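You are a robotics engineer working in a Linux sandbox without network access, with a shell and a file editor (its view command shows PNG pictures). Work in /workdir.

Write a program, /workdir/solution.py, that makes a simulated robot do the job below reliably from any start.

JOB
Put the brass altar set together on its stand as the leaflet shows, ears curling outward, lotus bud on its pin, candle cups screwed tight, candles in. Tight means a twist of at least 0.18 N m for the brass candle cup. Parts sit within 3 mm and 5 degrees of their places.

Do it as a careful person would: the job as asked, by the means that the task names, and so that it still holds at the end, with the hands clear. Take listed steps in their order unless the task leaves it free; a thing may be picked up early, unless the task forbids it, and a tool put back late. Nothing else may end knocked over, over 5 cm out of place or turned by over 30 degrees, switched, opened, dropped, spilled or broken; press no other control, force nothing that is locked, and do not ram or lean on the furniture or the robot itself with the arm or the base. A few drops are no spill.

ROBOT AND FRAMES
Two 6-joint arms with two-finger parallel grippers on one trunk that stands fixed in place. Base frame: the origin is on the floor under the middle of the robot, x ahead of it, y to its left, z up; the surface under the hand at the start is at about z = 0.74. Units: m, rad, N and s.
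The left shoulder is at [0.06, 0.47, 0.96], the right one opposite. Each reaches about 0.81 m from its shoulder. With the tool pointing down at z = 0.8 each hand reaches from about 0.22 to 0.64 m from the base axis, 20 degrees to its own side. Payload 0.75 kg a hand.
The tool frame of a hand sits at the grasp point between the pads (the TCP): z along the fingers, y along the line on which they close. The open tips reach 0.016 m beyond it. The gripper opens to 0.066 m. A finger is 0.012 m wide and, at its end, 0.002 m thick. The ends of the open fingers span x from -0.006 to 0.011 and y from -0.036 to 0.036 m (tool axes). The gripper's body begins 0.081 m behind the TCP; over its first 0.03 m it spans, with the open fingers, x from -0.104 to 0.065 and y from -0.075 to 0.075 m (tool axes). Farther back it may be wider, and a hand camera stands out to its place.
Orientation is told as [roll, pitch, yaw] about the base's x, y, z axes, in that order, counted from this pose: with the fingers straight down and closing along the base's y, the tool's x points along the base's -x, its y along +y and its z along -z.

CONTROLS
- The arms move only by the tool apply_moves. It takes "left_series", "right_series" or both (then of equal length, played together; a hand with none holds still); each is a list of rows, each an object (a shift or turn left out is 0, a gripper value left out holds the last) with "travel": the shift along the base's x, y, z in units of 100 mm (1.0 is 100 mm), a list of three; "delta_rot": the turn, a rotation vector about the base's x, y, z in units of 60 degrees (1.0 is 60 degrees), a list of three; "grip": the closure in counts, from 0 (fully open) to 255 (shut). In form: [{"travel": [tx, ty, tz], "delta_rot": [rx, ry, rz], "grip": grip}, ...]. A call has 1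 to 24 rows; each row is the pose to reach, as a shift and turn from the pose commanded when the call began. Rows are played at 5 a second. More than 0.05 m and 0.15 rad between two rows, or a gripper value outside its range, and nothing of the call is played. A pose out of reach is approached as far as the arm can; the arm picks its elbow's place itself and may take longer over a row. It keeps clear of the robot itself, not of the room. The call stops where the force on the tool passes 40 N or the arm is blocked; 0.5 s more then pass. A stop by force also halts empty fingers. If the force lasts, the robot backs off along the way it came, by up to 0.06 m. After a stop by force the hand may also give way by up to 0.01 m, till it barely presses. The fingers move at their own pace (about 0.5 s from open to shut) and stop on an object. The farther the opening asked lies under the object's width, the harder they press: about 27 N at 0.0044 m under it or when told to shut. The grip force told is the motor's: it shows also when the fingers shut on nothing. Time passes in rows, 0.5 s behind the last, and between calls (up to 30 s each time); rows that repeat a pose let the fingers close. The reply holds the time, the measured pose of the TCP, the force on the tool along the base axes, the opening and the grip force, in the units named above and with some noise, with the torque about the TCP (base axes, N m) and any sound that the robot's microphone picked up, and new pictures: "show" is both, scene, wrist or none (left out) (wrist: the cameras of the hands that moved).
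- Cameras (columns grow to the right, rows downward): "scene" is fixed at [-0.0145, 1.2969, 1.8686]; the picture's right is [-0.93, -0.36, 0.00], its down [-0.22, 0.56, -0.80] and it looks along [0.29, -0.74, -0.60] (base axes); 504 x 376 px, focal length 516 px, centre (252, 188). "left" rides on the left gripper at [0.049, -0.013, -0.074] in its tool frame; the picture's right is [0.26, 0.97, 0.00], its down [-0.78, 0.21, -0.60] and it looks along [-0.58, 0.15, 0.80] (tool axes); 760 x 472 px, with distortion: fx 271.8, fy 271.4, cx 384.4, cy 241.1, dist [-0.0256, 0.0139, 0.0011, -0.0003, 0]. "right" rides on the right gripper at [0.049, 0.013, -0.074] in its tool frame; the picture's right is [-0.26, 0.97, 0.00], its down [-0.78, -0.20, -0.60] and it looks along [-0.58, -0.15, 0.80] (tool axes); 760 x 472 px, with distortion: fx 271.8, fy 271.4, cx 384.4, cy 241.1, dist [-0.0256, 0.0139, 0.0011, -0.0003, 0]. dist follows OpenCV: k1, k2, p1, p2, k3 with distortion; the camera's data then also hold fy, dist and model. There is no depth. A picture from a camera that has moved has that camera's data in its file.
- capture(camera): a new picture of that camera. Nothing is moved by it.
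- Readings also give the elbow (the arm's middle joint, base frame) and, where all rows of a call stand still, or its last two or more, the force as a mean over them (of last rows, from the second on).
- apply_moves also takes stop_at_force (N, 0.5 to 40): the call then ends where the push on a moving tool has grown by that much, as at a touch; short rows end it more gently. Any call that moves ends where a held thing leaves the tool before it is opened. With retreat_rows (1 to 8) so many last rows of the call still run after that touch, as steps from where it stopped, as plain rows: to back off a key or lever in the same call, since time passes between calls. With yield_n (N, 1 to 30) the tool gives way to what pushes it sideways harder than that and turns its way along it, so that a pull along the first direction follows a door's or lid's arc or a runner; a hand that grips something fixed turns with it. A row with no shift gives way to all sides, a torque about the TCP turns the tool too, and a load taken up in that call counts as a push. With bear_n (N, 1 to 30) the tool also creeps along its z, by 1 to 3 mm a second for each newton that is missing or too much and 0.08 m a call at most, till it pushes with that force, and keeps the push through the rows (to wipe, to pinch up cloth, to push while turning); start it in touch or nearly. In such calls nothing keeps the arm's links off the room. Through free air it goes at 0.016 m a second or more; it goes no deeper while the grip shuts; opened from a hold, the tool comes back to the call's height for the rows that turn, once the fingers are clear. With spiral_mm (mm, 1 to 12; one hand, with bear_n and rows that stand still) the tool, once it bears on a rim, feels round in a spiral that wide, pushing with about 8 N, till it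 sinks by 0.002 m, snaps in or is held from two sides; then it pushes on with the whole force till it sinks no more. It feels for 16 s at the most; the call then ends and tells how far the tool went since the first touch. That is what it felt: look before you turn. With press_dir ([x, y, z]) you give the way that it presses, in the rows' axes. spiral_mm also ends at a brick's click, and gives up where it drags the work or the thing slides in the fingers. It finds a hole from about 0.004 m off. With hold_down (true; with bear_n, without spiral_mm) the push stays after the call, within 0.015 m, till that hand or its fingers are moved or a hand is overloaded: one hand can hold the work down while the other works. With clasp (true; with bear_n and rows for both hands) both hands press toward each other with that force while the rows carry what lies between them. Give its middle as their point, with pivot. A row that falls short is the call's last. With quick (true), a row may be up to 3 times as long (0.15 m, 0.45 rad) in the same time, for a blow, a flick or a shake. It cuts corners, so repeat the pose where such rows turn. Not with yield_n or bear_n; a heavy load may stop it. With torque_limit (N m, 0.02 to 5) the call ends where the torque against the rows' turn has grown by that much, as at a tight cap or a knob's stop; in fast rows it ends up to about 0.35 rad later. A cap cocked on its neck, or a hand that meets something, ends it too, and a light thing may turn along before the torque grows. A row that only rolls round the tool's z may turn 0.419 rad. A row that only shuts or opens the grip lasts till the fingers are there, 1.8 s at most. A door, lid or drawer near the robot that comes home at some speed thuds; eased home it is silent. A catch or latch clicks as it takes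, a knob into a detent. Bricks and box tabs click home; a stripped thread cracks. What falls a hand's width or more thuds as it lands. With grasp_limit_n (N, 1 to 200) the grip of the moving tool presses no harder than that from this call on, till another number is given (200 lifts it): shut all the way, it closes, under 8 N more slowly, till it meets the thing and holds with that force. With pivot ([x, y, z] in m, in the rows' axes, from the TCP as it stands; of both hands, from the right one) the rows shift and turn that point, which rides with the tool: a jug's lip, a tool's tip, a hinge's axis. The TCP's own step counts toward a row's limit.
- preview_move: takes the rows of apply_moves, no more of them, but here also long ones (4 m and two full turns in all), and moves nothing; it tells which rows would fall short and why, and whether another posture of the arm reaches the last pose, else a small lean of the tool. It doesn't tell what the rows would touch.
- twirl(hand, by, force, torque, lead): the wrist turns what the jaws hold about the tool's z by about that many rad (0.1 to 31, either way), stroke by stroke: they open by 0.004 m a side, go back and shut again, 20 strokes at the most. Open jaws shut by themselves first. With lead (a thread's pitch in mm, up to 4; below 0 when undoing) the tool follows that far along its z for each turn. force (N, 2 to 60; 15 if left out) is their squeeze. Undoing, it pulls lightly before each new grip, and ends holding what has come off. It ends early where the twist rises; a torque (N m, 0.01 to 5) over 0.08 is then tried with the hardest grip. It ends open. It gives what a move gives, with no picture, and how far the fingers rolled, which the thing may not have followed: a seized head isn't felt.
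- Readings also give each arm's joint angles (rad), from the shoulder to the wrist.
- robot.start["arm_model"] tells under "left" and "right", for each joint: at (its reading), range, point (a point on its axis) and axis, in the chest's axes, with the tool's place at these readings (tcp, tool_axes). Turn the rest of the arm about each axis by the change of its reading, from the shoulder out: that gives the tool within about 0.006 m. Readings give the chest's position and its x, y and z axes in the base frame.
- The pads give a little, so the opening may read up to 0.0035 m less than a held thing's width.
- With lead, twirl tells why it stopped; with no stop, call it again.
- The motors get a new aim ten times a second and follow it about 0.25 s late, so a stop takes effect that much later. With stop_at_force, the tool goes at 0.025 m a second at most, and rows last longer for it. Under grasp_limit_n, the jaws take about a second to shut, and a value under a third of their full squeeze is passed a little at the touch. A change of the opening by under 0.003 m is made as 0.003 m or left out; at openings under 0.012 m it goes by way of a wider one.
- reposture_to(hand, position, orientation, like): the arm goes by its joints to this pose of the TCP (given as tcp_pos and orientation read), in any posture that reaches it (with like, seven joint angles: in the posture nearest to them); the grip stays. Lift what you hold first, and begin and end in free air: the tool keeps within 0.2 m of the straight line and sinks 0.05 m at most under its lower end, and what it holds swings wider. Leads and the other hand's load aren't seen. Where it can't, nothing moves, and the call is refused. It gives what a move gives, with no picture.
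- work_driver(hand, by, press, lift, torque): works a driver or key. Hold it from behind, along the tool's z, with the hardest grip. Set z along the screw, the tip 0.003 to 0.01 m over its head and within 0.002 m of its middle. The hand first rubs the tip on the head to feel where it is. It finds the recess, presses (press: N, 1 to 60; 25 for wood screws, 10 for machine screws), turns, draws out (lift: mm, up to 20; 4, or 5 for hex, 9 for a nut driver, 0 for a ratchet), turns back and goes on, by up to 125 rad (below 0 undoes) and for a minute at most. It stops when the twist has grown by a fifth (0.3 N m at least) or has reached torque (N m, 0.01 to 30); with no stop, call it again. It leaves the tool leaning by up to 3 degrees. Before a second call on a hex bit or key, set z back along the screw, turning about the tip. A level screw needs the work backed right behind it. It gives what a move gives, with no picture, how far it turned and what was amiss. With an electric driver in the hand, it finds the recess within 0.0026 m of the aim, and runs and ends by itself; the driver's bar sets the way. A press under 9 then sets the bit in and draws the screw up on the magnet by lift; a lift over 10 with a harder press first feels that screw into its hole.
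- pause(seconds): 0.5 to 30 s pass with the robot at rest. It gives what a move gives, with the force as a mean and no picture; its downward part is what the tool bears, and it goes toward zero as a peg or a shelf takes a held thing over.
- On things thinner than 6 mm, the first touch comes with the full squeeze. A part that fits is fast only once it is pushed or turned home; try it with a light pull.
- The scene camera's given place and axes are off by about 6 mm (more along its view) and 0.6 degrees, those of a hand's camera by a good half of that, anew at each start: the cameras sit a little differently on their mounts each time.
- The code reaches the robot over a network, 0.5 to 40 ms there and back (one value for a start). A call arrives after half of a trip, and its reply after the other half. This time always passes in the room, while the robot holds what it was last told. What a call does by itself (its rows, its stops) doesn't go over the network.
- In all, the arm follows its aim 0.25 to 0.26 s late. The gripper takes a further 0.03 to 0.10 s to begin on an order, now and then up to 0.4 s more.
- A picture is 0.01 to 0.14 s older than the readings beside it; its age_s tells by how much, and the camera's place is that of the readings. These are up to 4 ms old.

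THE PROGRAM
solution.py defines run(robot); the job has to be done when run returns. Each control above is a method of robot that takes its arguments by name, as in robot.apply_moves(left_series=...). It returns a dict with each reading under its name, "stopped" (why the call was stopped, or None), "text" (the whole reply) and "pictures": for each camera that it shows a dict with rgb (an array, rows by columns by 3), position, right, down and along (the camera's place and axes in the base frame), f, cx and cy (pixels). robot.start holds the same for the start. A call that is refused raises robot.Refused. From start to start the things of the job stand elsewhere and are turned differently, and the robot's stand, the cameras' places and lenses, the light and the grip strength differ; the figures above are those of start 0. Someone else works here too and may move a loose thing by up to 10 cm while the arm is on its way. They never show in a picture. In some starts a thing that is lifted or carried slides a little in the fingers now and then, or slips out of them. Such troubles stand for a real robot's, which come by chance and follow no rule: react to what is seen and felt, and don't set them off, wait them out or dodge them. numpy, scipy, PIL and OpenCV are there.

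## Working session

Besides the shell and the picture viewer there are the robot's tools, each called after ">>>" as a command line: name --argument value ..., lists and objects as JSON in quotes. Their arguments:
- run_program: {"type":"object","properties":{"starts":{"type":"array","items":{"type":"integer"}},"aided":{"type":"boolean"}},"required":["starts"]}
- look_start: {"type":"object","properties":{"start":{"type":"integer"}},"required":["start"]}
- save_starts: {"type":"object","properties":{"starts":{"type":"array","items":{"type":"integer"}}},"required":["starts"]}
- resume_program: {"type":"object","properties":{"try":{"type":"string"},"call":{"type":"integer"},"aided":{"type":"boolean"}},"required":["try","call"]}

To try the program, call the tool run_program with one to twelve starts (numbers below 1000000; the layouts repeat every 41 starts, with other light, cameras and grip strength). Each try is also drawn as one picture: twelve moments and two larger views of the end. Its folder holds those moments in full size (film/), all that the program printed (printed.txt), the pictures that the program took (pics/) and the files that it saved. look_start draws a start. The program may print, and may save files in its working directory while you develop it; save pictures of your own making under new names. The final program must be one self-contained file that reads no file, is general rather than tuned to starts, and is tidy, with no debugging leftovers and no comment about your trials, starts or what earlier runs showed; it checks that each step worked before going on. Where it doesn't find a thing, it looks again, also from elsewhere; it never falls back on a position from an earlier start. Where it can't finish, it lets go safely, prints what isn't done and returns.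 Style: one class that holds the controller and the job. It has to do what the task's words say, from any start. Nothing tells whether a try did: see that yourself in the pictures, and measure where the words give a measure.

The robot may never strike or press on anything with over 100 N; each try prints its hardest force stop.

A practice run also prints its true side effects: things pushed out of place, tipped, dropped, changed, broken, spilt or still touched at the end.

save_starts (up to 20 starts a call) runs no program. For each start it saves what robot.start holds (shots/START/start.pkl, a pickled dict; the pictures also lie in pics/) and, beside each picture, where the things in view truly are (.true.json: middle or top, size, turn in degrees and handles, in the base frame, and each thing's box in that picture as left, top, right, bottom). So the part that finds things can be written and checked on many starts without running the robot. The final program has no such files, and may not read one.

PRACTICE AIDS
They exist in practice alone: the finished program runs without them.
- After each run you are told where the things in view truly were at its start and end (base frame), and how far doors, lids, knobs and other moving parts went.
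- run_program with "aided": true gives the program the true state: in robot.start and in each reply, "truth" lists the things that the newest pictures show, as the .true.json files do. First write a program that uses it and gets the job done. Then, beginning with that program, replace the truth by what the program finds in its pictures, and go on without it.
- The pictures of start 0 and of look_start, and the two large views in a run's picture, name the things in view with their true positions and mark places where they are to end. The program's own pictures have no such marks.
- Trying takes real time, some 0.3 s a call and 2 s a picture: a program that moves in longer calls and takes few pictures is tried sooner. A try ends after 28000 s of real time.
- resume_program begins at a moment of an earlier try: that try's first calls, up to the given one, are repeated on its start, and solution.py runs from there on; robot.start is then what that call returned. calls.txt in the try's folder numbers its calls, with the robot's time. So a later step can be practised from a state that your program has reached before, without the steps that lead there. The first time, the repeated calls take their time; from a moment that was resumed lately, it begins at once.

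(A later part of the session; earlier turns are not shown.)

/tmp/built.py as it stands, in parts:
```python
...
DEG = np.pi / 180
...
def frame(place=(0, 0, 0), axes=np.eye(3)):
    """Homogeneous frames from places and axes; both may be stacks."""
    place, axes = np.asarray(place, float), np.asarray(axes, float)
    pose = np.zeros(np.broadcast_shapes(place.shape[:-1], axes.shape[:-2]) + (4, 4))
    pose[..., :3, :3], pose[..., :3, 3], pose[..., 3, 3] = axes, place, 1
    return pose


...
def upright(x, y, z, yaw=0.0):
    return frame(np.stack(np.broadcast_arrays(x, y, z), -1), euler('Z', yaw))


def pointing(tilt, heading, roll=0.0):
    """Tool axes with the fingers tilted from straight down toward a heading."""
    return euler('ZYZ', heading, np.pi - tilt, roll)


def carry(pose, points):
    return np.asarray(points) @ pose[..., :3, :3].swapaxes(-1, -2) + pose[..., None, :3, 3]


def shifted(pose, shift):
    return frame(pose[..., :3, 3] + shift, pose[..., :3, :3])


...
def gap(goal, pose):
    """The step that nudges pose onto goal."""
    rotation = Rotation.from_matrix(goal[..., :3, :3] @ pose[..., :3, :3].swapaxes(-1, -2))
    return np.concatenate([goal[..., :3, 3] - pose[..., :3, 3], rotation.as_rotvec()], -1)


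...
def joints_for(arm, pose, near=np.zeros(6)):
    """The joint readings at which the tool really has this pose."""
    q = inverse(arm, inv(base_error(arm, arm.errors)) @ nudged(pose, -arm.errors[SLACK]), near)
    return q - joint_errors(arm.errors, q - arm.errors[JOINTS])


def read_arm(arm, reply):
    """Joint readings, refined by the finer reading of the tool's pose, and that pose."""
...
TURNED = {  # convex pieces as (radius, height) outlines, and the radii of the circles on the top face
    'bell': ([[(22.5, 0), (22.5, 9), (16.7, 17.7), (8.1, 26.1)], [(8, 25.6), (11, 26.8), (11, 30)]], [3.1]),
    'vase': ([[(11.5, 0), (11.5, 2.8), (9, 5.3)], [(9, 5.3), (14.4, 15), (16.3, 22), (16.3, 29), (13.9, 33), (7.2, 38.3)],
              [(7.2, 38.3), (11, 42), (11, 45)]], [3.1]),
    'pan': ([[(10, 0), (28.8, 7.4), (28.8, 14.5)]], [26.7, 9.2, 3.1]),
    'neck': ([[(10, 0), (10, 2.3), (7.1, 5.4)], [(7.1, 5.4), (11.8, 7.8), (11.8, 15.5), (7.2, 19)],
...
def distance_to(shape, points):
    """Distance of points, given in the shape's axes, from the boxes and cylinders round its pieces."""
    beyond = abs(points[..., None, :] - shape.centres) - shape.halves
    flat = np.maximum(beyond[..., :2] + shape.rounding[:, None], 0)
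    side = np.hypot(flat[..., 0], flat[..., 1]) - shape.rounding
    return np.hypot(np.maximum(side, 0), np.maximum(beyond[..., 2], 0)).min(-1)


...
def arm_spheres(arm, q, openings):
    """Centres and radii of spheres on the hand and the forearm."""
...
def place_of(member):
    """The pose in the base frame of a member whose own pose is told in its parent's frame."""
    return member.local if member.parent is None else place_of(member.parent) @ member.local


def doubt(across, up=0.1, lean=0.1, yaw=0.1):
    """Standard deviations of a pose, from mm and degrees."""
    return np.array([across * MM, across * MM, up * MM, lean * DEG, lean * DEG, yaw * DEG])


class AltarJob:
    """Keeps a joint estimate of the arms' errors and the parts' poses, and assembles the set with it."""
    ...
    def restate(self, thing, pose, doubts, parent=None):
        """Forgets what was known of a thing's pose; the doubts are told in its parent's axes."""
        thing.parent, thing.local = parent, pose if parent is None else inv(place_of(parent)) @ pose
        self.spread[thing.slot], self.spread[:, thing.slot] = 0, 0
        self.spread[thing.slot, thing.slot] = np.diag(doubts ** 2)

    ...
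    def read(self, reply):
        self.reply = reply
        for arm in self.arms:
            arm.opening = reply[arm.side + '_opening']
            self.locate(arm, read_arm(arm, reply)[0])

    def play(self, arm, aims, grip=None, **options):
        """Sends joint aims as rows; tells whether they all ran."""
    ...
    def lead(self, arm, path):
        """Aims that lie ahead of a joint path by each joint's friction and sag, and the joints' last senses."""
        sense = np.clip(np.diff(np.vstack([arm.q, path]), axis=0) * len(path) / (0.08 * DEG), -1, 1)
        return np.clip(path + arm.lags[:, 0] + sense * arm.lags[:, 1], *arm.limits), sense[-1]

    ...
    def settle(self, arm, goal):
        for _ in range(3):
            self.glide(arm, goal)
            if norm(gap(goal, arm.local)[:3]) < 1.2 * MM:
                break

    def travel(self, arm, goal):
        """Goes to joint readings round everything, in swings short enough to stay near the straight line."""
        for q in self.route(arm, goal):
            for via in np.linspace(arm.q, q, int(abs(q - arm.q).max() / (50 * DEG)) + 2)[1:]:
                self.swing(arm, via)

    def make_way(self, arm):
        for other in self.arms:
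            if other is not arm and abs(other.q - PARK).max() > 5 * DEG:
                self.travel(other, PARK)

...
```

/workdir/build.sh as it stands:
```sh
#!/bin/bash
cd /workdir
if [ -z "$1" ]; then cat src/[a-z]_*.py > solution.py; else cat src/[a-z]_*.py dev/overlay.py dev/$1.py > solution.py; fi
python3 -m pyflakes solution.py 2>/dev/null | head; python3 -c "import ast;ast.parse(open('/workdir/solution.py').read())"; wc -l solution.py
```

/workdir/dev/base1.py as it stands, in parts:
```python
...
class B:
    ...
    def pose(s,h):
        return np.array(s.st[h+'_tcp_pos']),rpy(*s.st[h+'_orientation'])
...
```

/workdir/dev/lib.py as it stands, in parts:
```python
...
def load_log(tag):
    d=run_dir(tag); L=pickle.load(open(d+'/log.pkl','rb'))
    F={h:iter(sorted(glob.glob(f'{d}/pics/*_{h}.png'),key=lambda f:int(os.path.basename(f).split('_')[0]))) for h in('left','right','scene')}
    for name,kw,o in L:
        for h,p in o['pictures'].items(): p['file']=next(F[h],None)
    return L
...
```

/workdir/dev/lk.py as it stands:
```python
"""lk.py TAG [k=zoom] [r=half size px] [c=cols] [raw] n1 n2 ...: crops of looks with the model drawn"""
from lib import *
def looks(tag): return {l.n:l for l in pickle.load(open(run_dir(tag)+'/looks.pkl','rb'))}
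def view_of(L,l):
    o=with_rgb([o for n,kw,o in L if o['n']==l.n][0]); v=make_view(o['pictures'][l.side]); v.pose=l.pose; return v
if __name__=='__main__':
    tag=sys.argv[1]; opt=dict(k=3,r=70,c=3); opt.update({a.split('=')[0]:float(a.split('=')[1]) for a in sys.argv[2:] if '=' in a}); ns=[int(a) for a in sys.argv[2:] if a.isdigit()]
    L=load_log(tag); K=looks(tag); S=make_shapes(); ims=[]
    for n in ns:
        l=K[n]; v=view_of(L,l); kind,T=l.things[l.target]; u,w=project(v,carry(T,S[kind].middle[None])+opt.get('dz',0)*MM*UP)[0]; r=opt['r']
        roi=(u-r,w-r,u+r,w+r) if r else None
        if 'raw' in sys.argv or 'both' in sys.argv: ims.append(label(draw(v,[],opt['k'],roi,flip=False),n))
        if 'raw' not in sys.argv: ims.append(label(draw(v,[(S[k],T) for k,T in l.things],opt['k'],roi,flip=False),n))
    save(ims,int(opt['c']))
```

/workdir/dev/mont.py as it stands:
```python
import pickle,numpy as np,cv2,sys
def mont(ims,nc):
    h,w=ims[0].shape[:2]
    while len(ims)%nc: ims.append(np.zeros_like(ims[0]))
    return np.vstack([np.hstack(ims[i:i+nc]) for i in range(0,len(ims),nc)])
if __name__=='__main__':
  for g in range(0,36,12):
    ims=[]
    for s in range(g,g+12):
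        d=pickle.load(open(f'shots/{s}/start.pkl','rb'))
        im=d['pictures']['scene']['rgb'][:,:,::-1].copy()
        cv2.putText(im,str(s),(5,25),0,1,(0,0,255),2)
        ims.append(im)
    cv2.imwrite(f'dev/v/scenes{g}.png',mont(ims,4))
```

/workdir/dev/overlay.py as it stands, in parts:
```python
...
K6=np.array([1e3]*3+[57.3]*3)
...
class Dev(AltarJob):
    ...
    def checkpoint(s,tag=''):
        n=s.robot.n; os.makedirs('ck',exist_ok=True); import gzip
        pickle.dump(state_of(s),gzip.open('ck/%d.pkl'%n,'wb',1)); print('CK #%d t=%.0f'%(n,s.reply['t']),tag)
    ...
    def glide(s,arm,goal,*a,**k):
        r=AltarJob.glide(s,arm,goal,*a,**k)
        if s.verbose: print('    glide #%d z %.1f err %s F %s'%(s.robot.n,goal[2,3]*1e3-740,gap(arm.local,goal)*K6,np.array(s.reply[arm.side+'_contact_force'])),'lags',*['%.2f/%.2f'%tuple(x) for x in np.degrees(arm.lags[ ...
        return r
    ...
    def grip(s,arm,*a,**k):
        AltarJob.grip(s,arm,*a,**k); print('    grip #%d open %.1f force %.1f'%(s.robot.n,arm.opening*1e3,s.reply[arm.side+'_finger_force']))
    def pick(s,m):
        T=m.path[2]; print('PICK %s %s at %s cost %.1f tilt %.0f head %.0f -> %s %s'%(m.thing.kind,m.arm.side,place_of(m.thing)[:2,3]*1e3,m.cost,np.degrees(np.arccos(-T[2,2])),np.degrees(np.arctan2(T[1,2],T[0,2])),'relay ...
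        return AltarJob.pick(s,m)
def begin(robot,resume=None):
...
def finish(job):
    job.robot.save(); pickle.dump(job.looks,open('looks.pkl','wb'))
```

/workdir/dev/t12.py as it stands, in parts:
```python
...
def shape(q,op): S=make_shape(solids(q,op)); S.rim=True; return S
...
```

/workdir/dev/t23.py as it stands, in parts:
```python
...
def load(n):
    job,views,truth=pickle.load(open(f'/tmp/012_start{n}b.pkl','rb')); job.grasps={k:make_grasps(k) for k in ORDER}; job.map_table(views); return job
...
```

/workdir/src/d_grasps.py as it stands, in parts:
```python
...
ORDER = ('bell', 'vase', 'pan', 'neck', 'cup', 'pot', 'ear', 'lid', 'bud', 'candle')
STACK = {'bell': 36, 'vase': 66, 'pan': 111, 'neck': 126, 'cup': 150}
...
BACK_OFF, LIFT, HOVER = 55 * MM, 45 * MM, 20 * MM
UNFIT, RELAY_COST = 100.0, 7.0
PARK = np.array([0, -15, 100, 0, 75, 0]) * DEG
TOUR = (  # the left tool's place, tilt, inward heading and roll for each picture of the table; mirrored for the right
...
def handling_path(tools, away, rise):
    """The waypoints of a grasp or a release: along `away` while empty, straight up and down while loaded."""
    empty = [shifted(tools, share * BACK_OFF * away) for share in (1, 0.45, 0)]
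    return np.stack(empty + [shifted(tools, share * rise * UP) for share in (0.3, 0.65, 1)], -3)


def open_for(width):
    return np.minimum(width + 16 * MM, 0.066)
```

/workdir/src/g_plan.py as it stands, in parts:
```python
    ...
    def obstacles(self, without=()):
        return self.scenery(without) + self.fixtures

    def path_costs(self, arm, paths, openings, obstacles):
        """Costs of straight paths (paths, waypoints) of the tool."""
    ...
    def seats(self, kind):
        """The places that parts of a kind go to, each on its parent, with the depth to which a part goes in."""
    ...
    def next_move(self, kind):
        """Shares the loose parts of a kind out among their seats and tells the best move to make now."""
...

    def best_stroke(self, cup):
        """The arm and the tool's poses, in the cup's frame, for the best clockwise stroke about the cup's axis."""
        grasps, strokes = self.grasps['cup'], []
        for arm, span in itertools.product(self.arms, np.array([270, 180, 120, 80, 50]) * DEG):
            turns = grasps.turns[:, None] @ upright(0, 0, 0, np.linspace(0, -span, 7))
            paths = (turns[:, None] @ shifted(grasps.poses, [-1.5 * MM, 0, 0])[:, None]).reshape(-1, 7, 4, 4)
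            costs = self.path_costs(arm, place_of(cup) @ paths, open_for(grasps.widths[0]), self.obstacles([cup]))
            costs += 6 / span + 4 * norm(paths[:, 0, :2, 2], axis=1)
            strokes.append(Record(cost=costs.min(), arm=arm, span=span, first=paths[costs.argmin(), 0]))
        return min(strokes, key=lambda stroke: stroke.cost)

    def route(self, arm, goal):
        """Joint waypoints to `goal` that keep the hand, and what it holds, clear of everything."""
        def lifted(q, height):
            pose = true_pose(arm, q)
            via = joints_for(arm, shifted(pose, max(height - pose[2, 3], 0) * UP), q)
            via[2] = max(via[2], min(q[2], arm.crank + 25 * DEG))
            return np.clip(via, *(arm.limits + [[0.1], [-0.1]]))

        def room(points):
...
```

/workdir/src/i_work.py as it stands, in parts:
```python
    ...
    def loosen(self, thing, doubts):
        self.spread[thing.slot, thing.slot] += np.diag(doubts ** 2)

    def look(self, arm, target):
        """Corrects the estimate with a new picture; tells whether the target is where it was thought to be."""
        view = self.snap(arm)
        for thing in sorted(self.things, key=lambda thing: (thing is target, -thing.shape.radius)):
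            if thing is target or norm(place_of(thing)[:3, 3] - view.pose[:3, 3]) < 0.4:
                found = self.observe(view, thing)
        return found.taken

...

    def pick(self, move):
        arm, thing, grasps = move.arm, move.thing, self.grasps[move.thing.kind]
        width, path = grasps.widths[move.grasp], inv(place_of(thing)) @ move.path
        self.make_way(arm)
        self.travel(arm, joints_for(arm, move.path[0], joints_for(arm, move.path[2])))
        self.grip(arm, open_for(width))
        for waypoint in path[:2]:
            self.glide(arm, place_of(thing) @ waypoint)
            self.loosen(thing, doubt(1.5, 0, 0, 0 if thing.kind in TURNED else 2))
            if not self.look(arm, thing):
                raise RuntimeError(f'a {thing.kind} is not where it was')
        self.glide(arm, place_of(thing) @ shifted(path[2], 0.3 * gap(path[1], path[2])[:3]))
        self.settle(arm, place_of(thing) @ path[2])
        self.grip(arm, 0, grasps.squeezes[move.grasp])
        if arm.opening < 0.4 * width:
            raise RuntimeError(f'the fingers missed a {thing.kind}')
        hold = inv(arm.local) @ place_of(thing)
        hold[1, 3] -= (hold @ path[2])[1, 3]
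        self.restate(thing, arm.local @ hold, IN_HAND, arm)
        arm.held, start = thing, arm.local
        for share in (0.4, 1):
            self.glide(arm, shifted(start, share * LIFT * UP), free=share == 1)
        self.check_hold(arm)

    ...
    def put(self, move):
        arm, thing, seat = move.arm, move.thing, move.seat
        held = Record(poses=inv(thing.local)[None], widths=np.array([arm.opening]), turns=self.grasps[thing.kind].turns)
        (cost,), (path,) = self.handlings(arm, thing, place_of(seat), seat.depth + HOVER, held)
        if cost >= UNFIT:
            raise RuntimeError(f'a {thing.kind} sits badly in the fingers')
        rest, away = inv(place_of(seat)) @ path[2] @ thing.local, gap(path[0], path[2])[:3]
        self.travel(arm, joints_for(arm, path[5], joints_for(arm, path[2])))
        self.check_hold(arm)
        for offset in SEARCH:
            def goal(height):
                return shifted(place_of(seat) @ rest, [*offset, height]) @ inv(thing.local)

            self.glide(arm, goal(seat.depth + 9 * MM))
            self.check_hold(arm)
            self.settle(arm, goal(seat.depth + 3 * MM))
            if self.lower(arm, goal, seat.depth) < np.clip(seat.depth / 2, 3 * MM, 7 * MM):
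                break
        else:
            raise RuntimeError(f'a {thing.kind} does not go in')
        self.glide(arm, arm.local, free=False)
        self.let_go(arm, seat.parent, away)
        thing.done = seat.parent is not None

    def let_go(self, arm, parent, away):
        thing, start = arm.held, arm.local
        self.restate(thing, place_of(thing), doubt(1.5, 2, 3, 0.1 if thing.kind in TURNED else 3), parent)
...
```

>>> resume_program --try "019_start1" --call 648 --aided true

```text
start 1: the program ran to its end; ended at 823 s after 91 calls; force stops 0; side effects: none; picture: runs/020_start1/film.png
truly, at the start (base frame, m): brass bell piece middle [0.553, 0.244, 0.755], turned -31.0 degrees; brass vase piece middle [0.395, -0.309, 0.763], turned -50.0 degrees; brass drip pan middle [0.462, 0.276, 0.747], turned 14.0 degrees; brass neck piece middle [0.588, -0.033, 0.752], turned -19.0 degrees; red altar candle middle [0.245, -0.249, 0.775], turned -84.0 degrees; brass censer ear middle [0.283, -0.175, 0.748], turned -76.0 degrees; brass bell piece middle [0.575, -0.406, 0.755], turned 80.0 degrees; brass vase piece middle [0.4, 0.201, 0.763], turned -72.0 degrees; brass drip pan middle [0.492, -0.437, 0.747], turned 70.0 degrees; brass neck piece middle [0.35, -0.133, 0.752], turned 5.0 degrees; red altar candle middle [0.249, -0.293, 0.775], turned -84.0 degrees; brass censer ear middle [0.262, -0.412, 0.774], turned -84.0 degrees; brass censer pot middle [0.295, 0.257, 0.777], turned -76.0 degrees; brass censer lid middle [0.342, -0.045, 0.765], turned 0.0 degrees; brass lotus bud middle [0.592, -0.153, 0.758], turned 1.0 degrees; brass candle cup middle [0.316, 0.063, 0.757], turned -166.0 degrees
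truly, at the end (base frame, m): brass bell piece middle [0.481, 0.094, 0.791], turned 14.0 degrees; brass vase piece middle [0.481, -0.175, 0.828], turned 17.0 degrees; brass drip pan middle [0.481, 0.094, 0.858], turned -9.0 degrees; brass neck piece middle [0.48, -0.175, 0.878], turned -36.0 degrees; red altar candle middle [0.245, -0.249, 0.775], turned -84.0 degrees; brass censer ear middle [0.283, -0.175, 0.748], turned -76.0 degrees; brass bell piece middle [0.48, -0.175, 0.791], turned 116.0 degrees; brass vase piece middle [0.481, 0.094, 0.828], turned -76.0 degrees; brass drip pan middle [0.48, -0.175, 0.858], turned 144.0 degrees; brass neck piece middle [0.481, 0.095, 0.878], turned -21.0 degrees; red altar candle middle [0.249, -0.293, 0.775], turned -84.0 degrees; brass censer ear middle [0.262, -0.412, 0.774], turned -84.0 degrees; brass censer pot middle [0.295, 0.257, 0.777], turned -76.0 degrees; brass censer lid middle [0.342, -0.045, 0.765], turned 0.0 degrees; brass lotus bud middle [0.592, -0.153, 0.758], turned 1.0 degrees; brass candle cup middle [0.481, 0.095, 0.907], turned -175.0 degrees
    grip #652 open 26.2 force 32.8
  a30 err [-0.7  0.1  3.9 -0.2 -0.   0.2] lag 0.28 F [-0.6 -0.5 13.5] T [0.03, 0.03, 0.01] true [480.  95.] z[150. 184.] tilt 0 yaw -85.0
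  a50 err [-0.8  0.2  3.9  0.1  0.2  0.2] lag 0.34 F [-6.7  5.7  7.1] T [0.03, 0.07, 0.04] true [480.  95.] z[150. 184.] tilt 0 yaw -105.0
  a60 err [-1.   0.5  2.2  0.2  0.2  0.6] lag 0.77 F [-9.1  9.   6.6] T [0.05, 0.02, -0.01] true [481.  95.] z[150. 184.] tilt 0 yaw -115.0
  a70 err [-1.   0.6  1.8  0.3  0.3  0.4] lag 0.56 F [-9.6  8.2  5.9] T [0.01, 0.05, 0.04] true [481.  95.] z[150. 184.] tilt 0 yaw -126.0
  a80 err [-0.9  0.9  1.8  0.1  0.   0.3] lag 0.41 F [-8.4  7.7  6.9] T [0.05, 0.06, 0.02] true [481.  95.] z[150. 184.] tilt 0 yaw -136.0
  a88 err [-0.9  0.9  1.6  0.2  0.3  0.5] lag 0.61 F [-8.5  7.6  5.4] T [0.1, 0.07, 0.05] true [481.  95.] z[150. 184.] tilt 0 yaw -143.0
  a96 err [-0.8  1.   1.7  0.2  0.3  0.8] lag 0.89 F [-7.6  6.3  6. ] T [0.15, 0.16, 0.17] true [481.  95.] z[150. 184.] tilt 0 yaw -151.0
  a104 err [-0.6  0.7  1.4  0.3  0.4  1.2] lag 1.27 F [-8.3  6.4  6.1] T [0.2, 0.18, 0.16] true [481.  95.] z[150. 184.] tilt 0 yaw -158.0
  a112 err [-0.6  0.8  1.3  0.   0.   1.6] lag 1.63 F [-8.9  7.9  1.7] T [0.24, 0.24, 0.23] true [481.  95.] z[150. 184.] tilt 0 yaw -165.0
  a120 err [-0.4  0.8  1.1  0.  -0.1  2. ] lag 2.11 F [ 1.7 -1.2 10.1] T [0.38, 0.35, 0.32] true [481.  95.] z[150. 184.] tilt 0 yaw -172.0
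  a128 err [-0.2  0.5  1.   0.1  0.1  1.6] lag 1.70 F [-6.8  5.3  0. ] T [0.27, 0.25, 0.23] true [481.  95.] z[150. 184.] tilt 0 yaw -174.0
  a136 err [ 0.1  0.1  0.7  0.  -0.   0.8] lag 0.93 F [-6.8  6.   0.3] T [0.13, 0.15, 0.1] true [481.  95.] z[150. 184.] tilt 0 yaw -174.0
  a144 err [ 0.2 -0.2  0.6  0.2  0.1  1.5] lag 1.64 F [ 1.5 -2.2  1.6] T [0.27, 0.24, 0.23] true [481.  95.] z[150. 184.] tilt 0 yaw -174.0
  a152 err [-0.2 -0.3  0.2 -0.2 -0.2  1.6] lag 1.68 F [ 4.6 -3.8  3.5] T [0.26, 0.26, 0.25] true [481.  95.] z[150. 184.] tilt 0 yaw -174.0
  a160 err [-0.5 -0.1 -0.3 -0.2 -0.3  0. ] lag 0.18 F [ 6.6 -6.7  5.9] T [0.06, 0.05, 0.03] true [481.  95.] z[150. 184.] tilt 0 yaw -175.0
  a170 err [-0.6  0.2 -0.3 -0.2 -0.2  2.1] lag 2.19 F [ 0.6 -1.3  0.3] T [0.36, 0.32, 0.32] true [481.  95.] z[150. 184.] tilt 0 yaw -175.0
  a180 err [-0.6  0.5 -0.3 -0.  -0.1  1.1] lag 1.20 F [ 2.4 -3.2 -0.1] T [0.19, 0.16, 0.18] true [481.  95.] z[150. 184.] tilt 0 yaw -175.0
    grip #738 open 40.6 force 0.0
true [481.  95.] z[150. 184.] tilt 0 yaw -175.0
```

```bash
cd /workdir/dev && python3 lk.py 019_start1 k=3 r=75 c=3 both 576 583 585 && echo ok
```

```text
ok
```

View /workdir/dev/v/a.png

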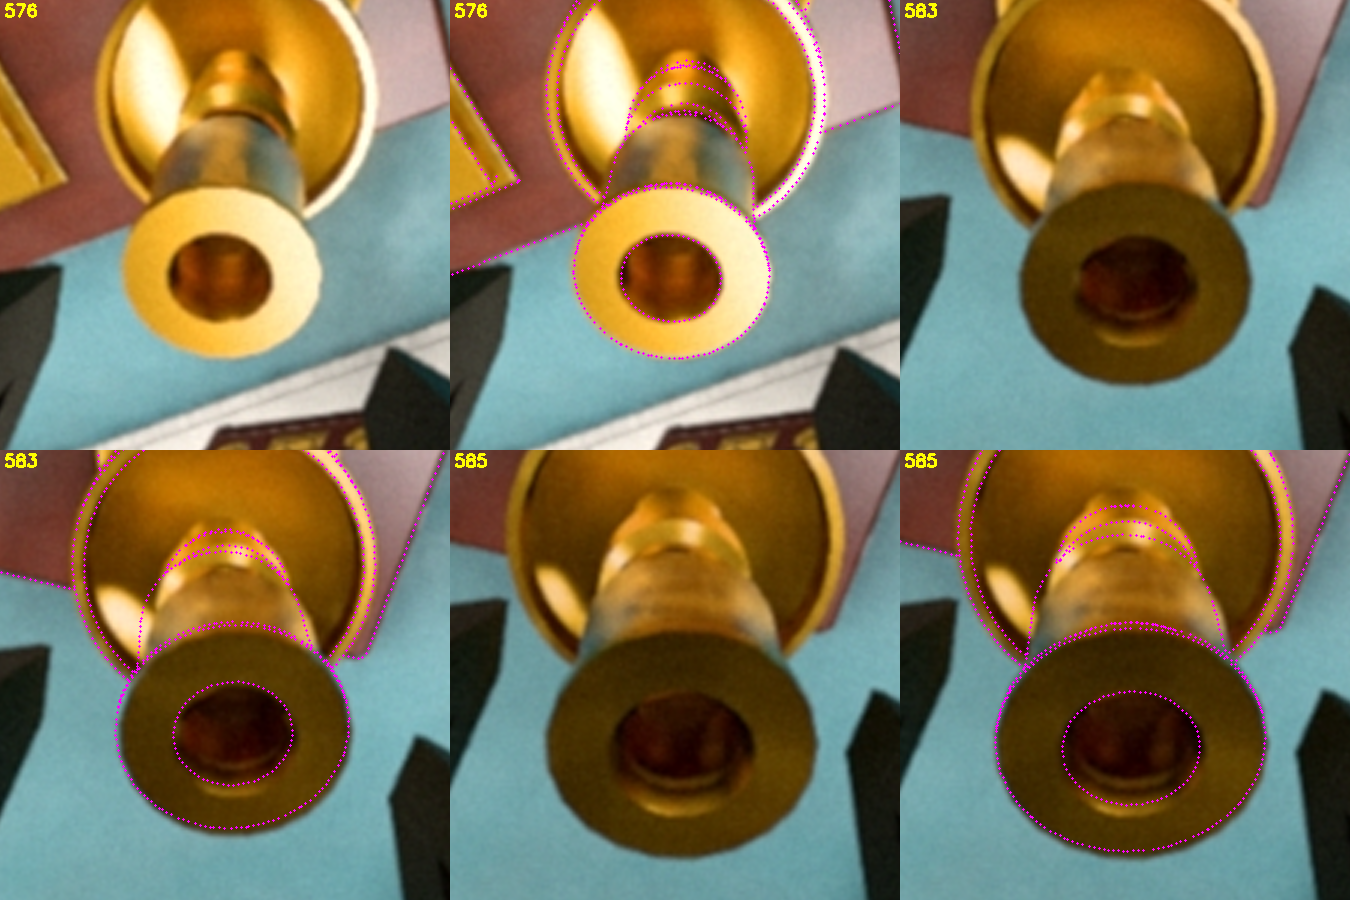

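```bash
cd /workdir && python3 - <<'E'
p='src/g_plan.py'; s=open(p).read()
old=s[s.index("    def best_stroke("):s.index("    def route(")]
new='''    def best_stroke(self, cup):
        """The arm, the half angle and the middle tool pose of the best stroke about a cup's axis."""
        grasps, strokes = self.grasps['cup'], []
        holds = (grasps.turns[:, None] @ grasps.poses).reshape(-1, 4, 4)
        for arm, half in itertools.product(self.arms, np.array([80, 60, 42, 30]) * DEG):
            paths = upright(*place_of(cup)[:3, 3], np.linspace(half, -half, 7)) @ holds[:, None]
            costs = self.path_costs(arm, paths, open_for(grasps.widths[0]), self.obstacles([cup]))
            costs += 3 / half + 5 * norm(holds[:, :2, 2], axis=1)
            strokes.append(Record(cost=costs.min(), cup=cup, arm=arm, half=half, hold=holds[costs.argmin()]))
        return min(strokes, key=lambda stroke: stroke.cost)

'''
s=s.replace(old,new); open(p,'w').write(s)

p='src/i_work.py'; s=open(p).read()
old=s[s.index("    def pick("):s.index("        self.grip(arm, 0, grasps.squeezes")]
new='''    def approach(self, arm, thing, path, width):
        """Brings the open fingers round a thing, along a path that is corrected by looking; tells the last pose."""
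        self.make_way(arm)
        self.travel(arm, joints_for(arm, path[0], joints_for(arm, path[2])))
        self.grip(arm, open_for(width))
        path = inv(place_of(thing)) @ path
        for waypoint in path[:2]:
            self.glide(arm, place_of(thing) @ waypoint)
            if not thing.done:
                self.loosen(thing, doubt(1.5, 0, 0, 0 if thing.kind in TURNED else 2))
            if not self.look(arm, thing):
                raise RuntimeError(f'a {thing.kind} is not where it was')
        self.glide(arm, place_of(thing) @ shifted(path[2], 0.3 * gap(path[1], path[2])[:3]))
        self.settle(arm, place_of(thing) @ path[2])
        return path[2]

    def pick(self, move):
        arm, thing, grasps = move.arm, move.thing, self.grasps[move.thing.kind]
        width = grasps.widths[move.grasp]
        grasp = self.approach(arm, thing, move.path, width)
'''
s=s.replace(old,new).replace("hold[1, 3] -= (hold @ path[2])[1, 3]","hold[1, 3] -= (hold @ grasp)[1, 3]")
s=s.replace('''        self.let_go(arm, seat.parent, away)
        thing.done = seat.parent is not None
''','''        self.let_go(arm, seat.parent, away)
        thing.done = seat.parent is not None
        if thing.done and thing.kind in STACK:
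            self.restate(thing, place_of(seat), doubt(0.2, 3 if thing.kind == 'cup' else 0.3, 0.3), seat.parent)
''')
s+='''
    # ------------------------------------------------------------ screwing

    def wind(self, stroke, angle, **options):
        """Turns the tool about the cup's axis to an angle of the stroke; tells the twist that it then feels."""
        arm = stroke.arm
        turned = (arm.local @ inv(stroke.hold))[:2, 0]
        start = np.arctan2(turned[1], turned[0])
        angles = np.linspace(start, angle, min(int(abs(angle - start) / 0.11) + 1, 24) + 1)[1:]
        path = joints_for(arm, upright(*place_of(stroke.cup)[:3, 3], angles) @ stroke.hold, arm.q)
        self.play(arm, self.lead(arm, path)[0], **options)
        return self.reply[arm.side + '_torque'] @ arm.local[:3, 2] / arm.local[2, 2]

    def screw(self, cup):
        """Runs a cup down its thread stroke by stroke, then turns it on in small steps until it is tight."""
        stroke, width = self.best_stroke(cup), self.grasps['cup'].widths[0]
        arm, middle = stroke.arm, upright(*place_of(cup)[:3, 3]) @ stroke.hold
        self.approach(arm, cup, handling_path(middle, -middle[:3, 2], 0), width)
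        idle, tightest, seated = [], 0, False
        for _ in range(int(8 * np.pi / stroke.half)):
            self.wind(stroke, stroke.half)
            self.grip(arm, 0)
            if seated:
                for angle in np.arange(stroke.half, -stroke.half, -6 * DEG)[1:10]:
                    tightest = max(tightest, self.wind(stroke, angle) - np.median(idle or [0.04]))
                    if tightest > 1.5 * TIGHT:
                        break
                seated = False
            else:
                twist = self.wind(stroke, -stroke.half, torque_limit=0.12)
                seated = bool(self.reply['stopped'])
                idle += [twist] * (not seated)
            self.grip(arm, open_for(width))
            if tightest > 1.1 * TIGHT:
                break
        self.wind(stroke, 0)
        self.glide(arm, shifted(arm.local, -BACK_OFF * arm.local[:3, 2]))
        self.look(arm, cup)
        cup.twist = tightest
'''
open(p,'w').write(s)
p='src/d_grasps.py'; s=open(p).read()
s=s.replace("UNFIT, RELAY_COST = 100.0, 7.0\n","UNFIT, RELAY_COST, TIGHT = 100.0, 7.0, 0.18\n")
open(p,'w').write(s)

p='dev/overlay.py'; s=open(p).read()
s=s.replace("    def pick(s,m):",'''    def wind(s,st,angle,**k):
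        r=AltarJob.wind(s,st,angle,**k); arm=st.arm
        if arm.opening<.03: print('    wind #%d to %.0f twist %.2f err %s F %s'%(s.robot.n,np.degrees(angle),r,gap(arm.local,upright(*place_of(st.cup)[:3,3],angle)@st.hold)*K6,np.array(s.reply[arm.side+'_contact_force'])))
        return r
    def best_stroke(s,cup):
        st=AltarJob.best_stroke(s,cup); print('STROKE',st.arm.side,'half %.0f tilt %.0f cost %.1f'%(np.degrees(st.half),np.degrees(np.arccos(-st.hold[2,2])),st.cost)); return st
    def pick(s,m):''')
open(p,'w').write(s)
E
cat > dev/e10.py <<'E'
def run(robot):
    job=begin(robot,('014_start1',538))
    try:
        for kind in ORDER[4:]:
            while job.seats(kind):
                job.checkpoint(kind); m=job.next_move(kind); job.pick(m); job.put(m)
                if kind=='cup' and m.thing.done: job.checkpoint('screw'); job.screw(m.thing); print('twist',m.thing.twist)
        job.checkpoint('end')
    except Exception: traceback.print_exc(file=__import__('sys').stdout)
    finish(job)
E
./build.sh e10
```

```text
1426 solution.py
```

>>> resume_program --try "014_start1" --call 538 --aided true

```text
start 1: the program ran to its end; ended at 973 s after 246 calls; force stops 0; side effects: none; picture: runs/021_start1/film.png
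truly, at the start (base frame, m): brass bell piece middle [0.553, 0.244, 0.755], turned -31.0 degrees; brass vase piece middle [0.395, -0.309, 0.763], turned -50.0 degrees; brass drip pan middle [0.462, 0.276, 0.747], turned 14.0 degrees; brass neck piece middle [0.588, -0.033, 0.752], turned -19.0 degrees; red altar candle middle [0.245, -0.249, 0.775], turned -84.0 degrees; brass censer ear middle [0.283, -0.175, 0.748], turned -76.0 degrees; brass bell piece middle [0.575, -0.406, 0.755], turned 80.0 degrees; brass vase piece middle [0.4, 0.201, 0.763], turned -72.0 degrees; brass drip pan middle [0.492, -0.437, 0.747], turned 70.0 degrees; brass neck piece middle [0.35, -0.133, 0.752], turned 5.0 degrees; red altar candle middle [0.249, -0.293, 0.775], turned -84.0 degrees; brass censer ear middle [0.262, -0.412, 0.774], turned -84.0 degrees; brass censer pot middle [0.295, 0.257, 0.777], turned -76.0 degrees; brass censer lid middle [0.342, -0.045, 0.765], turned 0.0 degrees; brass lotus bud middle [0.592, -0.153, 0.758], turned 1.0 degrees; brass candle cup middle [0.316, 0.063, 0.757], turned -166.0 degrees
truly, at the end (base frame, m): brass bell piece middle [0.483, 0.094, 0.791], turned 14.0 degrees; brass vase piece middle [0.483, -0.176, 0.828], turned 17.0 degrees; brass drip pan middle [0.483, 0.094, 0.858], turned -8.0 degrees; brass neck piece middle [0.483, -0.176, 0.878], turned -36.0 degrees; red altar candle middle [0.245, -0.249, 0.775], turned -84.0 degrees; brass censer ear middle [0.283, -0.175, 0.748], turned -76.0 degrees; brass bell piece middle [0.483, -0.175, 0.791], turned 116.0 degrees; brass vase piece middle [0.483, 0.094, 0.828], turned -76.0 degrees; brass drip pan middle [0.483, -0.175, 0.858], turned 144.0 degrees; brass neck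 piece middle [0.483, 0.094, 0.878], turned -20.0 degrees; red altar candle middle [0.249, -0.293, 0.775], turned -84.0 degrees; brass censer ear middle [0.262, -0.412, 0.774], turned -84.0 degrees; brass censer pot middle [0.295, 0.257, 0.777], turned -76.0 degrees; brass censer lid middle [0.342, -0.045, 0.765], turned 0.0 degrees; brass lotus bud middle [0.592, -0.153, 0.758], turned 1.0 degrees; brass candle cup middle [0.483, 0.094, 0.907], turned -155.0 degrees
0.19 err [ 0.9  1.2  8.8  0.5 -0.6  2.2] F [-4.8 -3.3 -0.4]
    wind #765 to 62 twist 0.19 err [ 1.2  1.4  8.6  0.5 -0.8  2.4] F [-7.3 -4.7 -0.5]
    wind #766 to 56 twist 0.19 err [ 1.4  1.7  8.2  0.4 -1.   2.6] F [-1.7 -2.   0.7]
    wind #767 to 50 twist 0.31 err [ 1.7  1.9  8.2  0.2 -1.   2.9] F [-6.9 -5.9  0.7]
    wind #768 to 44 twist 0.31 err [ 1.7  2.2  8.4  0.  -1.1  2.9] F [-5.9 -4.7 -0.4]
    wind #769 to 38 twist 0.21 err [ 2.   1.7  8.4 -0.1 -1.1  2.3] F [-1.3 -0.9 -0.5]
    wind #770 to 32 twist 0.16 err [ 2.7  1.8  8.1 -0.  -1.2  2. ] F [-6.4 -4.3 -0.7]
    wind #771 to 26 twist 0.31 err [ 3.   2.   8.2 -0.1 -1.3  3.1] F [2.5 0.8 0.3]
    grip #772 open 47.0 force 0.1
    glide #774 z 244.1 err [ 1.   4.1 10.8 -0.7 -0.7  1.2] F [ 0.2 -0.1 -3. ] lags -1.75/0.84 0.30/0.55
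  look #775 cup sup 0.61 n156 sur 2.3 step [-0.1 -0.1 -1.5  0.3 -0.1  0. ] | stand 0.59 2.0 | at [ 474.2 -180.5  153.4] lean 0.4 true [483.  94.] z[150. 184.] tilt 0 yaw -155.0 bad bud:0.31
twist 0.25914238379185134
CK #775 t=962 pot
PICK pot left at [294.3 255. ] cost 3.4 tilt 40 head -167 -> seat [476.2 -45.6]
    swing #776 right q [  0 -15 100   0  75   0] miss [ 0.5  1.4 -0.7 -1.1  0.9 -0.3]
    swing #777 right q [  0 -15 100   0  75   0] miss [ 0.4  0.2 -0.4 -0.4  0.3 -0.2]
    swing #778 left q [-10   2  97  -8  80  49] miss [ 0.2 -0.3  0.  -0.3  0.1  0.5]
    swing #779 left q [-19  18  94 -16  84  98] miss [ 0.1 -0.2  0.1  0.1  0.  -0.2]
    swing #780 left q [-29  34  91 -24  88 147] miss [ 0.1 -0.   0.1 -0.1  0.2 -0.1]
    swing #781 left q [-29  34  91 -24  88 147] miss [-0.  -0.1  0.1  0.2 -0.1 -0.1]
    grip #782 open 37.4 force 0.2
    glide #783 z 112.0 err [ 0.1  0.1 -1.   0.  -0.1  0.2] F [ 0.5  0.  -2.2] lags -1.10/0.86 -0.44/0.47
  look #784 pot sup 0.34 n641 sur 1.5 step [-2.   0.1  0.2  0.1  0.4 -0.2] | stand 0.00 0.0 | at [294.3 255.   -0. ] lean 0.0 true [295. 257.] z[ 0. 74.] tilt 0 yaw -76.0 bad lid:0.34
Traceback (most recent call last):
  File "solution.py", line 1422, in run
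    job.checkpoint(kind); m=job.next_move(kind); job.pick(m); job.put(m)
                                                 ~~~~~~~~^^^
  File "solution.py", line 1402, in pick
    return AltarJob.pick(s,m)
           ~~~~~~~~~~~~~^^^^^
  File "solution.py", line 1237, in pick
    grasp = self.approach(arm, thing, move.path, width)
  File "solution.py", line 1229, in approach
    raise RuntimeError(f'a {thing.kind} is not where it was')
RuntimeError: a pot is not where it was
```

```bash
cd /workdir && grep -n "CK\|STROKE\|wind\|twist\|!!\|look" runs/021_start1/printed.txt | cut -c1-170 | sed -n '7,200p' | cut -d: -f2-
```

```text
  look #561 cup sup 0.46 n201 sur 0.5 step [ 0.2 -0.  -0.2 -0.3  0.1  0.1] | stand 0.63 0.9 | at [479.5  85.6 172.9] lean 1.3 true [479.  93.] z[174. 209.] tilt 1 yaw 
  look #575 cup sup 0.68 n187 sur 0.6 step [ 0.7  0.3  0.1  0.6 -1.1 -0. ] | stand 0.62 0.9 | at [480.6  89.  152.3] lean 1.8 true [480.  95.] z[154. 188.] tilt 0 yaw 
CK #575 t=580 screw
STROKE left half 80 tilt 0 cost 3.2
  look #580 cup sup 0.59 n193 sur 2.5 step [ 0.9 -0.1  3.1  0.2  0.  -0. ] | stand 0.67 1.5 | at [478.1  89.3 153.1] lean 0.1 true [480.  95.] z[154. 188.] tilt 0 yaw 
  look #582 cup sup 0.49 n257 sur 3.3 step [ 1.1 -0.  -0.  -0.  -0.6 -0.1] | stand 0.68 0.5 | at [478.4  89.3 153.2] lean 0.3 true [480.  95.] z[154. 188.] tilt 0 yaw 
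    wind #590 to -80 twist 0.07 err [-2.3 -0.5 -3.   0.3  0.3  0.1] F [ 2.3 -2.9  0.4]
    wind #596 to -80 twist 0.07 err [-1.9 -0.7 -2.3  0.1  0.1  0.3] F [ 1.9 -2.9  2.4]
    wind #602 to -80 twist 0.05 err [-0.4  1.  -4.3  0.2  0.1  0.3] F [ 3.7 -2.7  0.8]
    wind #608 to -80 twist 0.06 err [-0.6  0.2 -3.2  0.2  0.2  0.3] F [ 1.8 -2.2  1. ]
    wind #614 to -80 twist 0.05 err [ 0.4  1.6 -2.9  0.2  0.1  0.2] F [ 0.8 -0.6  0. ]
    wind #620 to -80 twist 0.04 err [ 0.6  2.  -3.1  0.1  0.1  0.4] F [-1.4  0.5 -2.1]
    wind #626 to -80 twist 0.06 err [ 1.   2.3 -2.7  0.2  0.1  0.6] F [ 1.4 -0.8  0.5]
    wind #632 to -80 twist 0.04 err [ 0.8  1.7 -3.4  0.2  0.   0.3] F [ 6.1 -5.4  1.3]
    wind #638 to -80 twist 0.17 err [ 0.8  1.4 -2.2  0.2  0.1  1.3] F [ 0.3  1.  -0.8]
   !! #643 stopped in row 4 (left hand): the torque grew by the amount asked; the commanded pose is now the measured one []
    wind #643 to -80 twist -0.21 err [  2.5   3.5  -3.3   0.3   0.  155.2] F [-3.   2.4  0.1]
    wind #647 to 74 twist 0.09 err [ 0.5  1.2  2.3  0.1 -0.   1.7] F [-10.    8.7  -0.8]
    wind #648 to 68 twist 0.22 err [ 0.7  1.6  2.2 -0.1  0.1  2.4] F [-1.7  1.3  2.9]
    wind #649 to 62 twist 0.29 err [ 0.7  1.6  2.  -0.2  0.1  2.9] F [-3.4  2.5  0.1]
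    wind #650 to 56 twist 0.30 err [ 0.9  1.6  2.  -0.1  0.3  3.3] F [-7.   6.3 -0.7]
    wind #651 to 50 twist 0.37 err [ 1.1  1.8  2.  -0.2  0.3  3.4] F [-4.   4.5  0.6]
   !! #654 None ['left hand out of reach, approached as far as the arm can: row 4 (row 4: the arm is stretched; short by 0.01 m and 0.0 rad)']
  look #655 cup sup 0.53 n190 sur 4.5 step [ 0.2  0.3 -2.8 -0.2 -0.1  0. ] | stand 0.67 2.6 | at [478.5  89.4 152.1] lean 0.4 true [482.  95.] z[150. 184.] tilt 0 yaw 
twist 0.31124366016950794
CK #655 t=754 cup
PICK cup right at [238.3 -53.2] cost 0.4 tilt 12 head 113 -> seat [ 473.9 -180.6]
  look #664 cup sup 0.38 n203 sur 2.9 step [ 0.1  1.5 -1.4 -0.6 -0.4 -0.3] | stand 0.72 1.7 | at [238.1 -51.9  -0. ] lean 0.0 true [482.  95.] z[150. 184.] tilt 0 yaw
  look #666 cup sup 0.45 n258 sur 2.5 step [ 0.3  0.6 -1.  -0.2 -0.2  0.2] | stand 0.70 2.0 | at [238.4 -51.5  -0.1] lean 0.0 true [482.  95.] z[150. 184.] tilt 0 yaw
   !! #668 None ["right hand out of reach, approached as far as the arm can: row 2 (row 2: the arm would meet the robot's body; short by 0.008 m and 0.017 rad)"]
   !! #670 None ["right hand out of reach, approached as far as the arm can: row 1 (row 1: the arm would meet the robot's body; short by 0.005 m and 0.017 rad)"]
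  look #674 cup sup 0.47 n203 sur 2.1 step [-0.7  2.8 -1.7  1.   1.3  0. ] | stand 0.67 1.6 | at [237.4 -49.8  48.1] lean 1.5 true [482.  95.] z[150. 184.] tilt 0 yaw
  look #679 cup sup 0.54 n205 sur 1.9 step [-0.3 -0.4  1.4  0.1 -1.4  0. ] | stand 0.64 2.2 | at [ 473.  -179.9  180. ] lean 2.1 true [482.  95.] z[150. 184.] tilt 0 
  look #681 cup sup 0.53 n205 sur 0.3 step [-0.1 -0.1  0.2 -0.1 -0.1 -0. ] | stand 0.64 1.2 | at [ 472.6 -179.   170.3] lean 0.6 true [482.  95.] z[150. 184.] tilt 0 
  look #693 cup sup 0.66 n187 sur 0.7 step [ 0.1  0.1  0.5  0.1 -2.   0. ] | stand 0.63 1.0 | at [ 476.1 -179.6  153.1] lean 2.6 true [482.  95.] z[150. 184.] tilt 0 
CK #693 t=793 screw
STROKE right half 80 tilt 0 cost 2.4
  look #698 cup sup 0.58 n193 sur 1.8 step [ 0.2  0.1  4.  -0.2 -0.6 -0. ] | stand 0.63 0.8 | at [ 474.1 -180.6  154. ] lean 0.2 true [482.  95.] z[150. 184.] tilt 0 
  look #700 cup sup 0.64 n235 sur 1.6 step [ 0.2  0.1 -0.3 -0.5 -0.6  0. ] | stand 0.63 0.8 | at [ 474.2 -180.5  153.9] lean 0.4 true [482.  95.] z[150. 184.] tilt 0 
    wind #706 to -80 twist -0.00 err [ 1.1 -1.5 -1.4 -0.2  0.1  0.2] F [2.2 0.8 1.5]
    wind #712 to -80 twist 0.05 err [ 1.5 -1.9 -1.3 -0.  -0.2  0.2] F [6.7 3.5 0.8]
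    wind #718 to -80 twist 0.04 err [ 1.9 -2.1 -1.8 -0.1  0.1  0.4] F [ 0.1 -0.4  1. ]
    wind #724 to -80 twist 0.04 err [ 1.6 -2.  -1.9 -0.1 -0.1  0.1] F [ 0.7 -1.7 -0.3]
    wind #730 to -80 twist 0.05 err [ 1.3 -1.8 -2.6 -0.1 -0.   0.2] F [ 0.  -0.3  1.6]
    wind #736 to -80 twist 0.09 err [ 1.5 -2.1 -2.   0.  -0.  -0. ] F [ 0.5 -0.6  0. ]
    wind #742 to -80 twist 0.07 err [ 1.8 -2.4 -2.1 -0.1 -0.   0. ] F [ 1.4 -0.6 -0.8]
    wind #748 to -80 twist 0.07 err [ 1.6 -1.8 -1.8 -0.2  0.1  0.3] F [2.4 1.2 0.6]
    wind #754 to -80 twist 0.09 err [ 1.9 -2.3 -2.3 -0.1 -0.2  0.8] F [ 2.4  0.3 -0.4]
   !! #759 stopped in row 3 (right hand): the torque grew by the amount asked; the commanded pose is now the measured one []
    wind #759 to -80 twist -0.11 err [ -3.    4.4  -0.8   0.   -0.1 154.2] F [-1.7 -0.9  0.5]
    wind #763 to 74 twist 0.11 err [ 0.6  1.1  8.7  0.4 -0.6  1.6] F [-7.3 -6.6  0.5]
    wind #764 to 68 twist 0.19 err [ 0.9  1.2  8.8  0.5 -0.6  2.2] F [-4.8 -3.3 -0.4]
    wind #765 to 62 twist 0.19 err [ 1.2  1.4  8.6  0.5 -0.8  2.4] F [-7.3 -4.7 -0.5]
    wind #766 to 56 twist 0.19 err [ 1.4  1.7  8.2  0.4 -1.   2.6] F [-1.7 -2.   0.7]
    wind #767 to 50 twist 0.31 err [ 1.7  1.9  8.2  0.2 -1.   2.9] F [-6.9 -5.9  0.7]
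    wind #768 to 44 twist 0.31 err [ 1.7  2.2  8.4  0.  -1.1  2.9] F [-5.9 -4.7 -0.4]
    wind #769 to 38 twist 0.21 err [ 2.   1.7  8.4 -0.1 -1.1  2.3] F [-1.3 -0.9 -0.5]
    wind #770 to 32 twist 0.16 err [ 2.7  1.8  8.1 -0.  -1.2  2. ] F [-6.4 -4.3 -0.7]
    wind #771 to 26 twist 0.31 err [ 3.   2.   8.2 -0.1 -1.3  3.1] F [2.5 0.8 0.3]
  look #775 cup sup 0.61 n156 sur 2.3 step [-0.1 -0.1 -1.5  0.3 -0.1  0. ] | stand 0.59 2.0 | at [ 474.2 -180.5  153.4] lean 0.4 true [483.  94.] z[150. 184.] tilt 0 
twist 0.25914238379185134
CK #775 t=962 pot
PICK pot left at [294.3 255. ] cost 3.4 tilt 40 head -167 -> seat [476.2 -45.6]
  look #784 pot sup 0.34 n641 sur 1.5 step [-2.   0.1  0.2  0.1  0.4 -0.2] | stand 0.00 0.0 | at [294.3 255.   -0. ] lean 0.0 true [295. 257.] z[ 0. 74.] tilt 0 yaw -
```

```bash
cd /workdir && grep "look #575\|look #655" runs/021_start1/printed.txt | sed 's/.*true//' ; cd dev && python3 lk.py 021_start1 k=2.2 r=150 c=2 both 784 && cat > t28.py <<'E'
from lib import *
import gzip
L=load_log('021_start1'); st=pickle.load(gzip.open('/workdir/runs/021_start1/ck/655.pkl')); arm=st['arms'][1]
for n,kw,o in L:
    if 665<=o['n']<=671:
        q=read_arm(arm,o)[0]; c,r=arm_spheres(arm,q[None],np.array([o['right_opening']])); sh,pose=st['fixtures'][1]
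        d=distance_to(sh,(c[0]-pose[:3,3]))-r; i=d.argmin(); print(o['n'],o['right_tcp_pos'],np.degrees(q).round(),d.min(),i,c[0,i],r[i],(c[0,:,0]-r).min())
E
python3 t28.py
```

```text
 [480.  95.] z[154. 188.] tilt 0 yaw -140.0 
 [482.  95.] z[150. 184.] tilt 0 yaw -156.0 
665 [0.2382, -0.0423, 0.7868] [ 64.  31. 102.  12.  37. -60.] 0.021523495208573447 51 [ 0.2  -0.07  0.84] 0.01 0.16338827800497485
666 [0.2382, -0.0422, 0.7867] [ 64.  31. 102.  12.  37. -60.] 0.021500240447370624 51 [ 0.2  -0.07  0.84] 0.01 0.16340191934411544
667 [0.2371, -0.0356, 0.7724] [ 65.  33. 102.  12.  33. -60.] 0.017765103356565948 64 [ 0.19 -0.09  0.87] 0.024 0.16252666130421145
668 [0.2362, -0.0358, 0.7707] [ 65.  33. 102.  12.  33. -60.] 0.015991475490850622 64 [ 0.19 -0.09  0.86] 0.024 0.16214999603838687
669 [0.2364, -0.0355, 0.7708] [ 65.  33. 102.  12.  33. -60.] 0.015993449789050748 64 [ 0.19 -0.09  0.86] 0.024 0.16210444550142092
670 [0.2365, -0.0365, 0.7687] [ 65.  34. 102.  12.  33. -60.] 0.014562773575501627 64 [ 0.19 -0.09  0.86] 0.024 0.16243899343272805
671 [0.2349, -0.0376, 0.7686] [ 65.  34. 102.  12.  33. -60.] 0.014545219350199673 64 [ 0.19 -0.09  0.86] 0.024 0.16234205337904667
```

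View /workdir/dev/v/a.png

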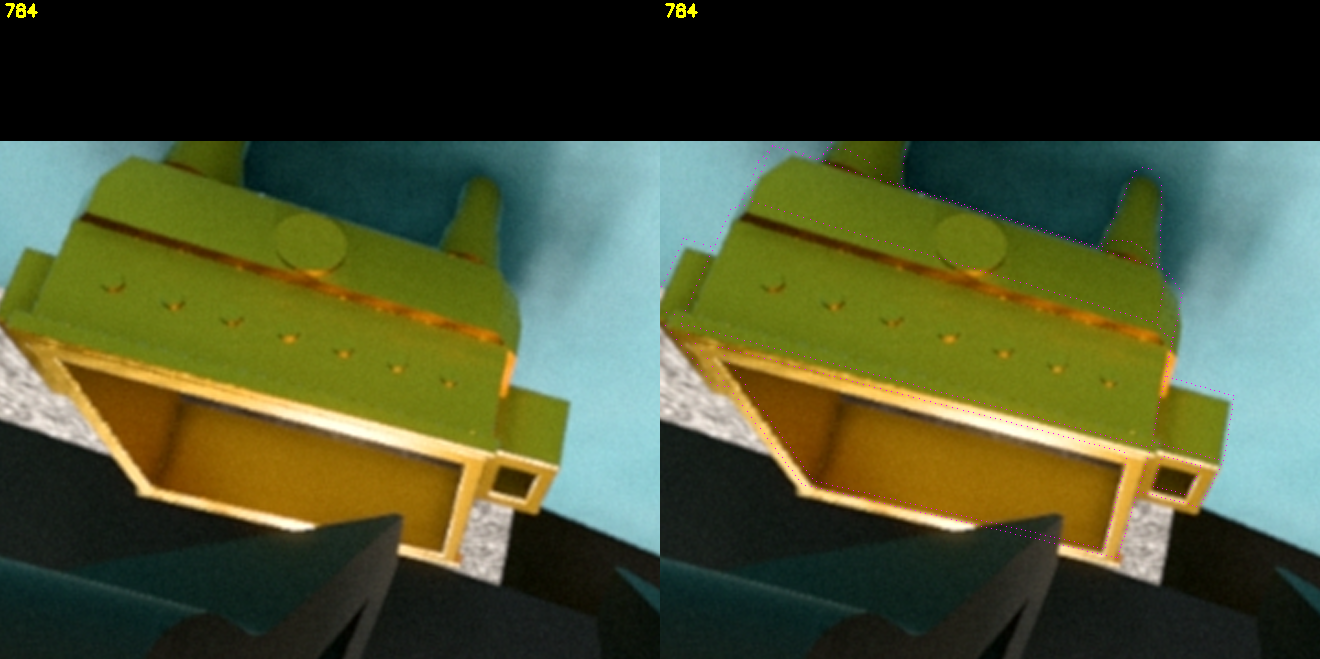

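```bash
cd /workdir && cat > dev/e11.py <<'E'
def run(robot):
    job=begin(robot,('014_start1',35)); job.verbose=False
    try:
        for th in sorted([t for t in job.things if t.kind in('pot','lid','ear','bud')],key=lambda t:t.local[1,3]):
            c=carry(place_of(th),th.shape.middle[None])[0]; P=[]
            for tilt,head in itertools.product((-25,0,25,45,60),range(0,360,30)):
                ax=pointing(tilt*DEG,head*DEG); P.append(frame(c-ax@np.array([-.012,0,.02+th.shape.radius*.8]),ax))
            P=np.array(P); C=np.array([job.path_costs(a,np.stack([P,P],1),.066,job.obstacles()) for a in job.arms])
            k=(C<8).sum(1).argmax(); arm=job.arms[k]; ok=list(np.nonzero(C[k]<8)[0]); job.make_way(arm)
            d=np.array([(p@arm.camera.local)[:3,3]-c for p in P]); d/=norm(d,axis=1)[:,None]; ch=[ok[np.argmin(d[ok,2])]]
            while len(ch)<{'bud':4,'ear':6}.get(th.kind,9): ch.append(max(ok,key=lambda i:norm(d[ch]-d[i],axis=1).min()))
            for i in sorted(ch,key=lambda i:joints_for(arm,P[i])[5]):
                job.travel(arm,joints_for(arm,P[i])); job.look(arm,th)
    except Exception: traceback.print_exc(file=__import__('sys').stdout)
    finish(job)
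E
./build.sh e11
```

```text
1431 solution.py
```

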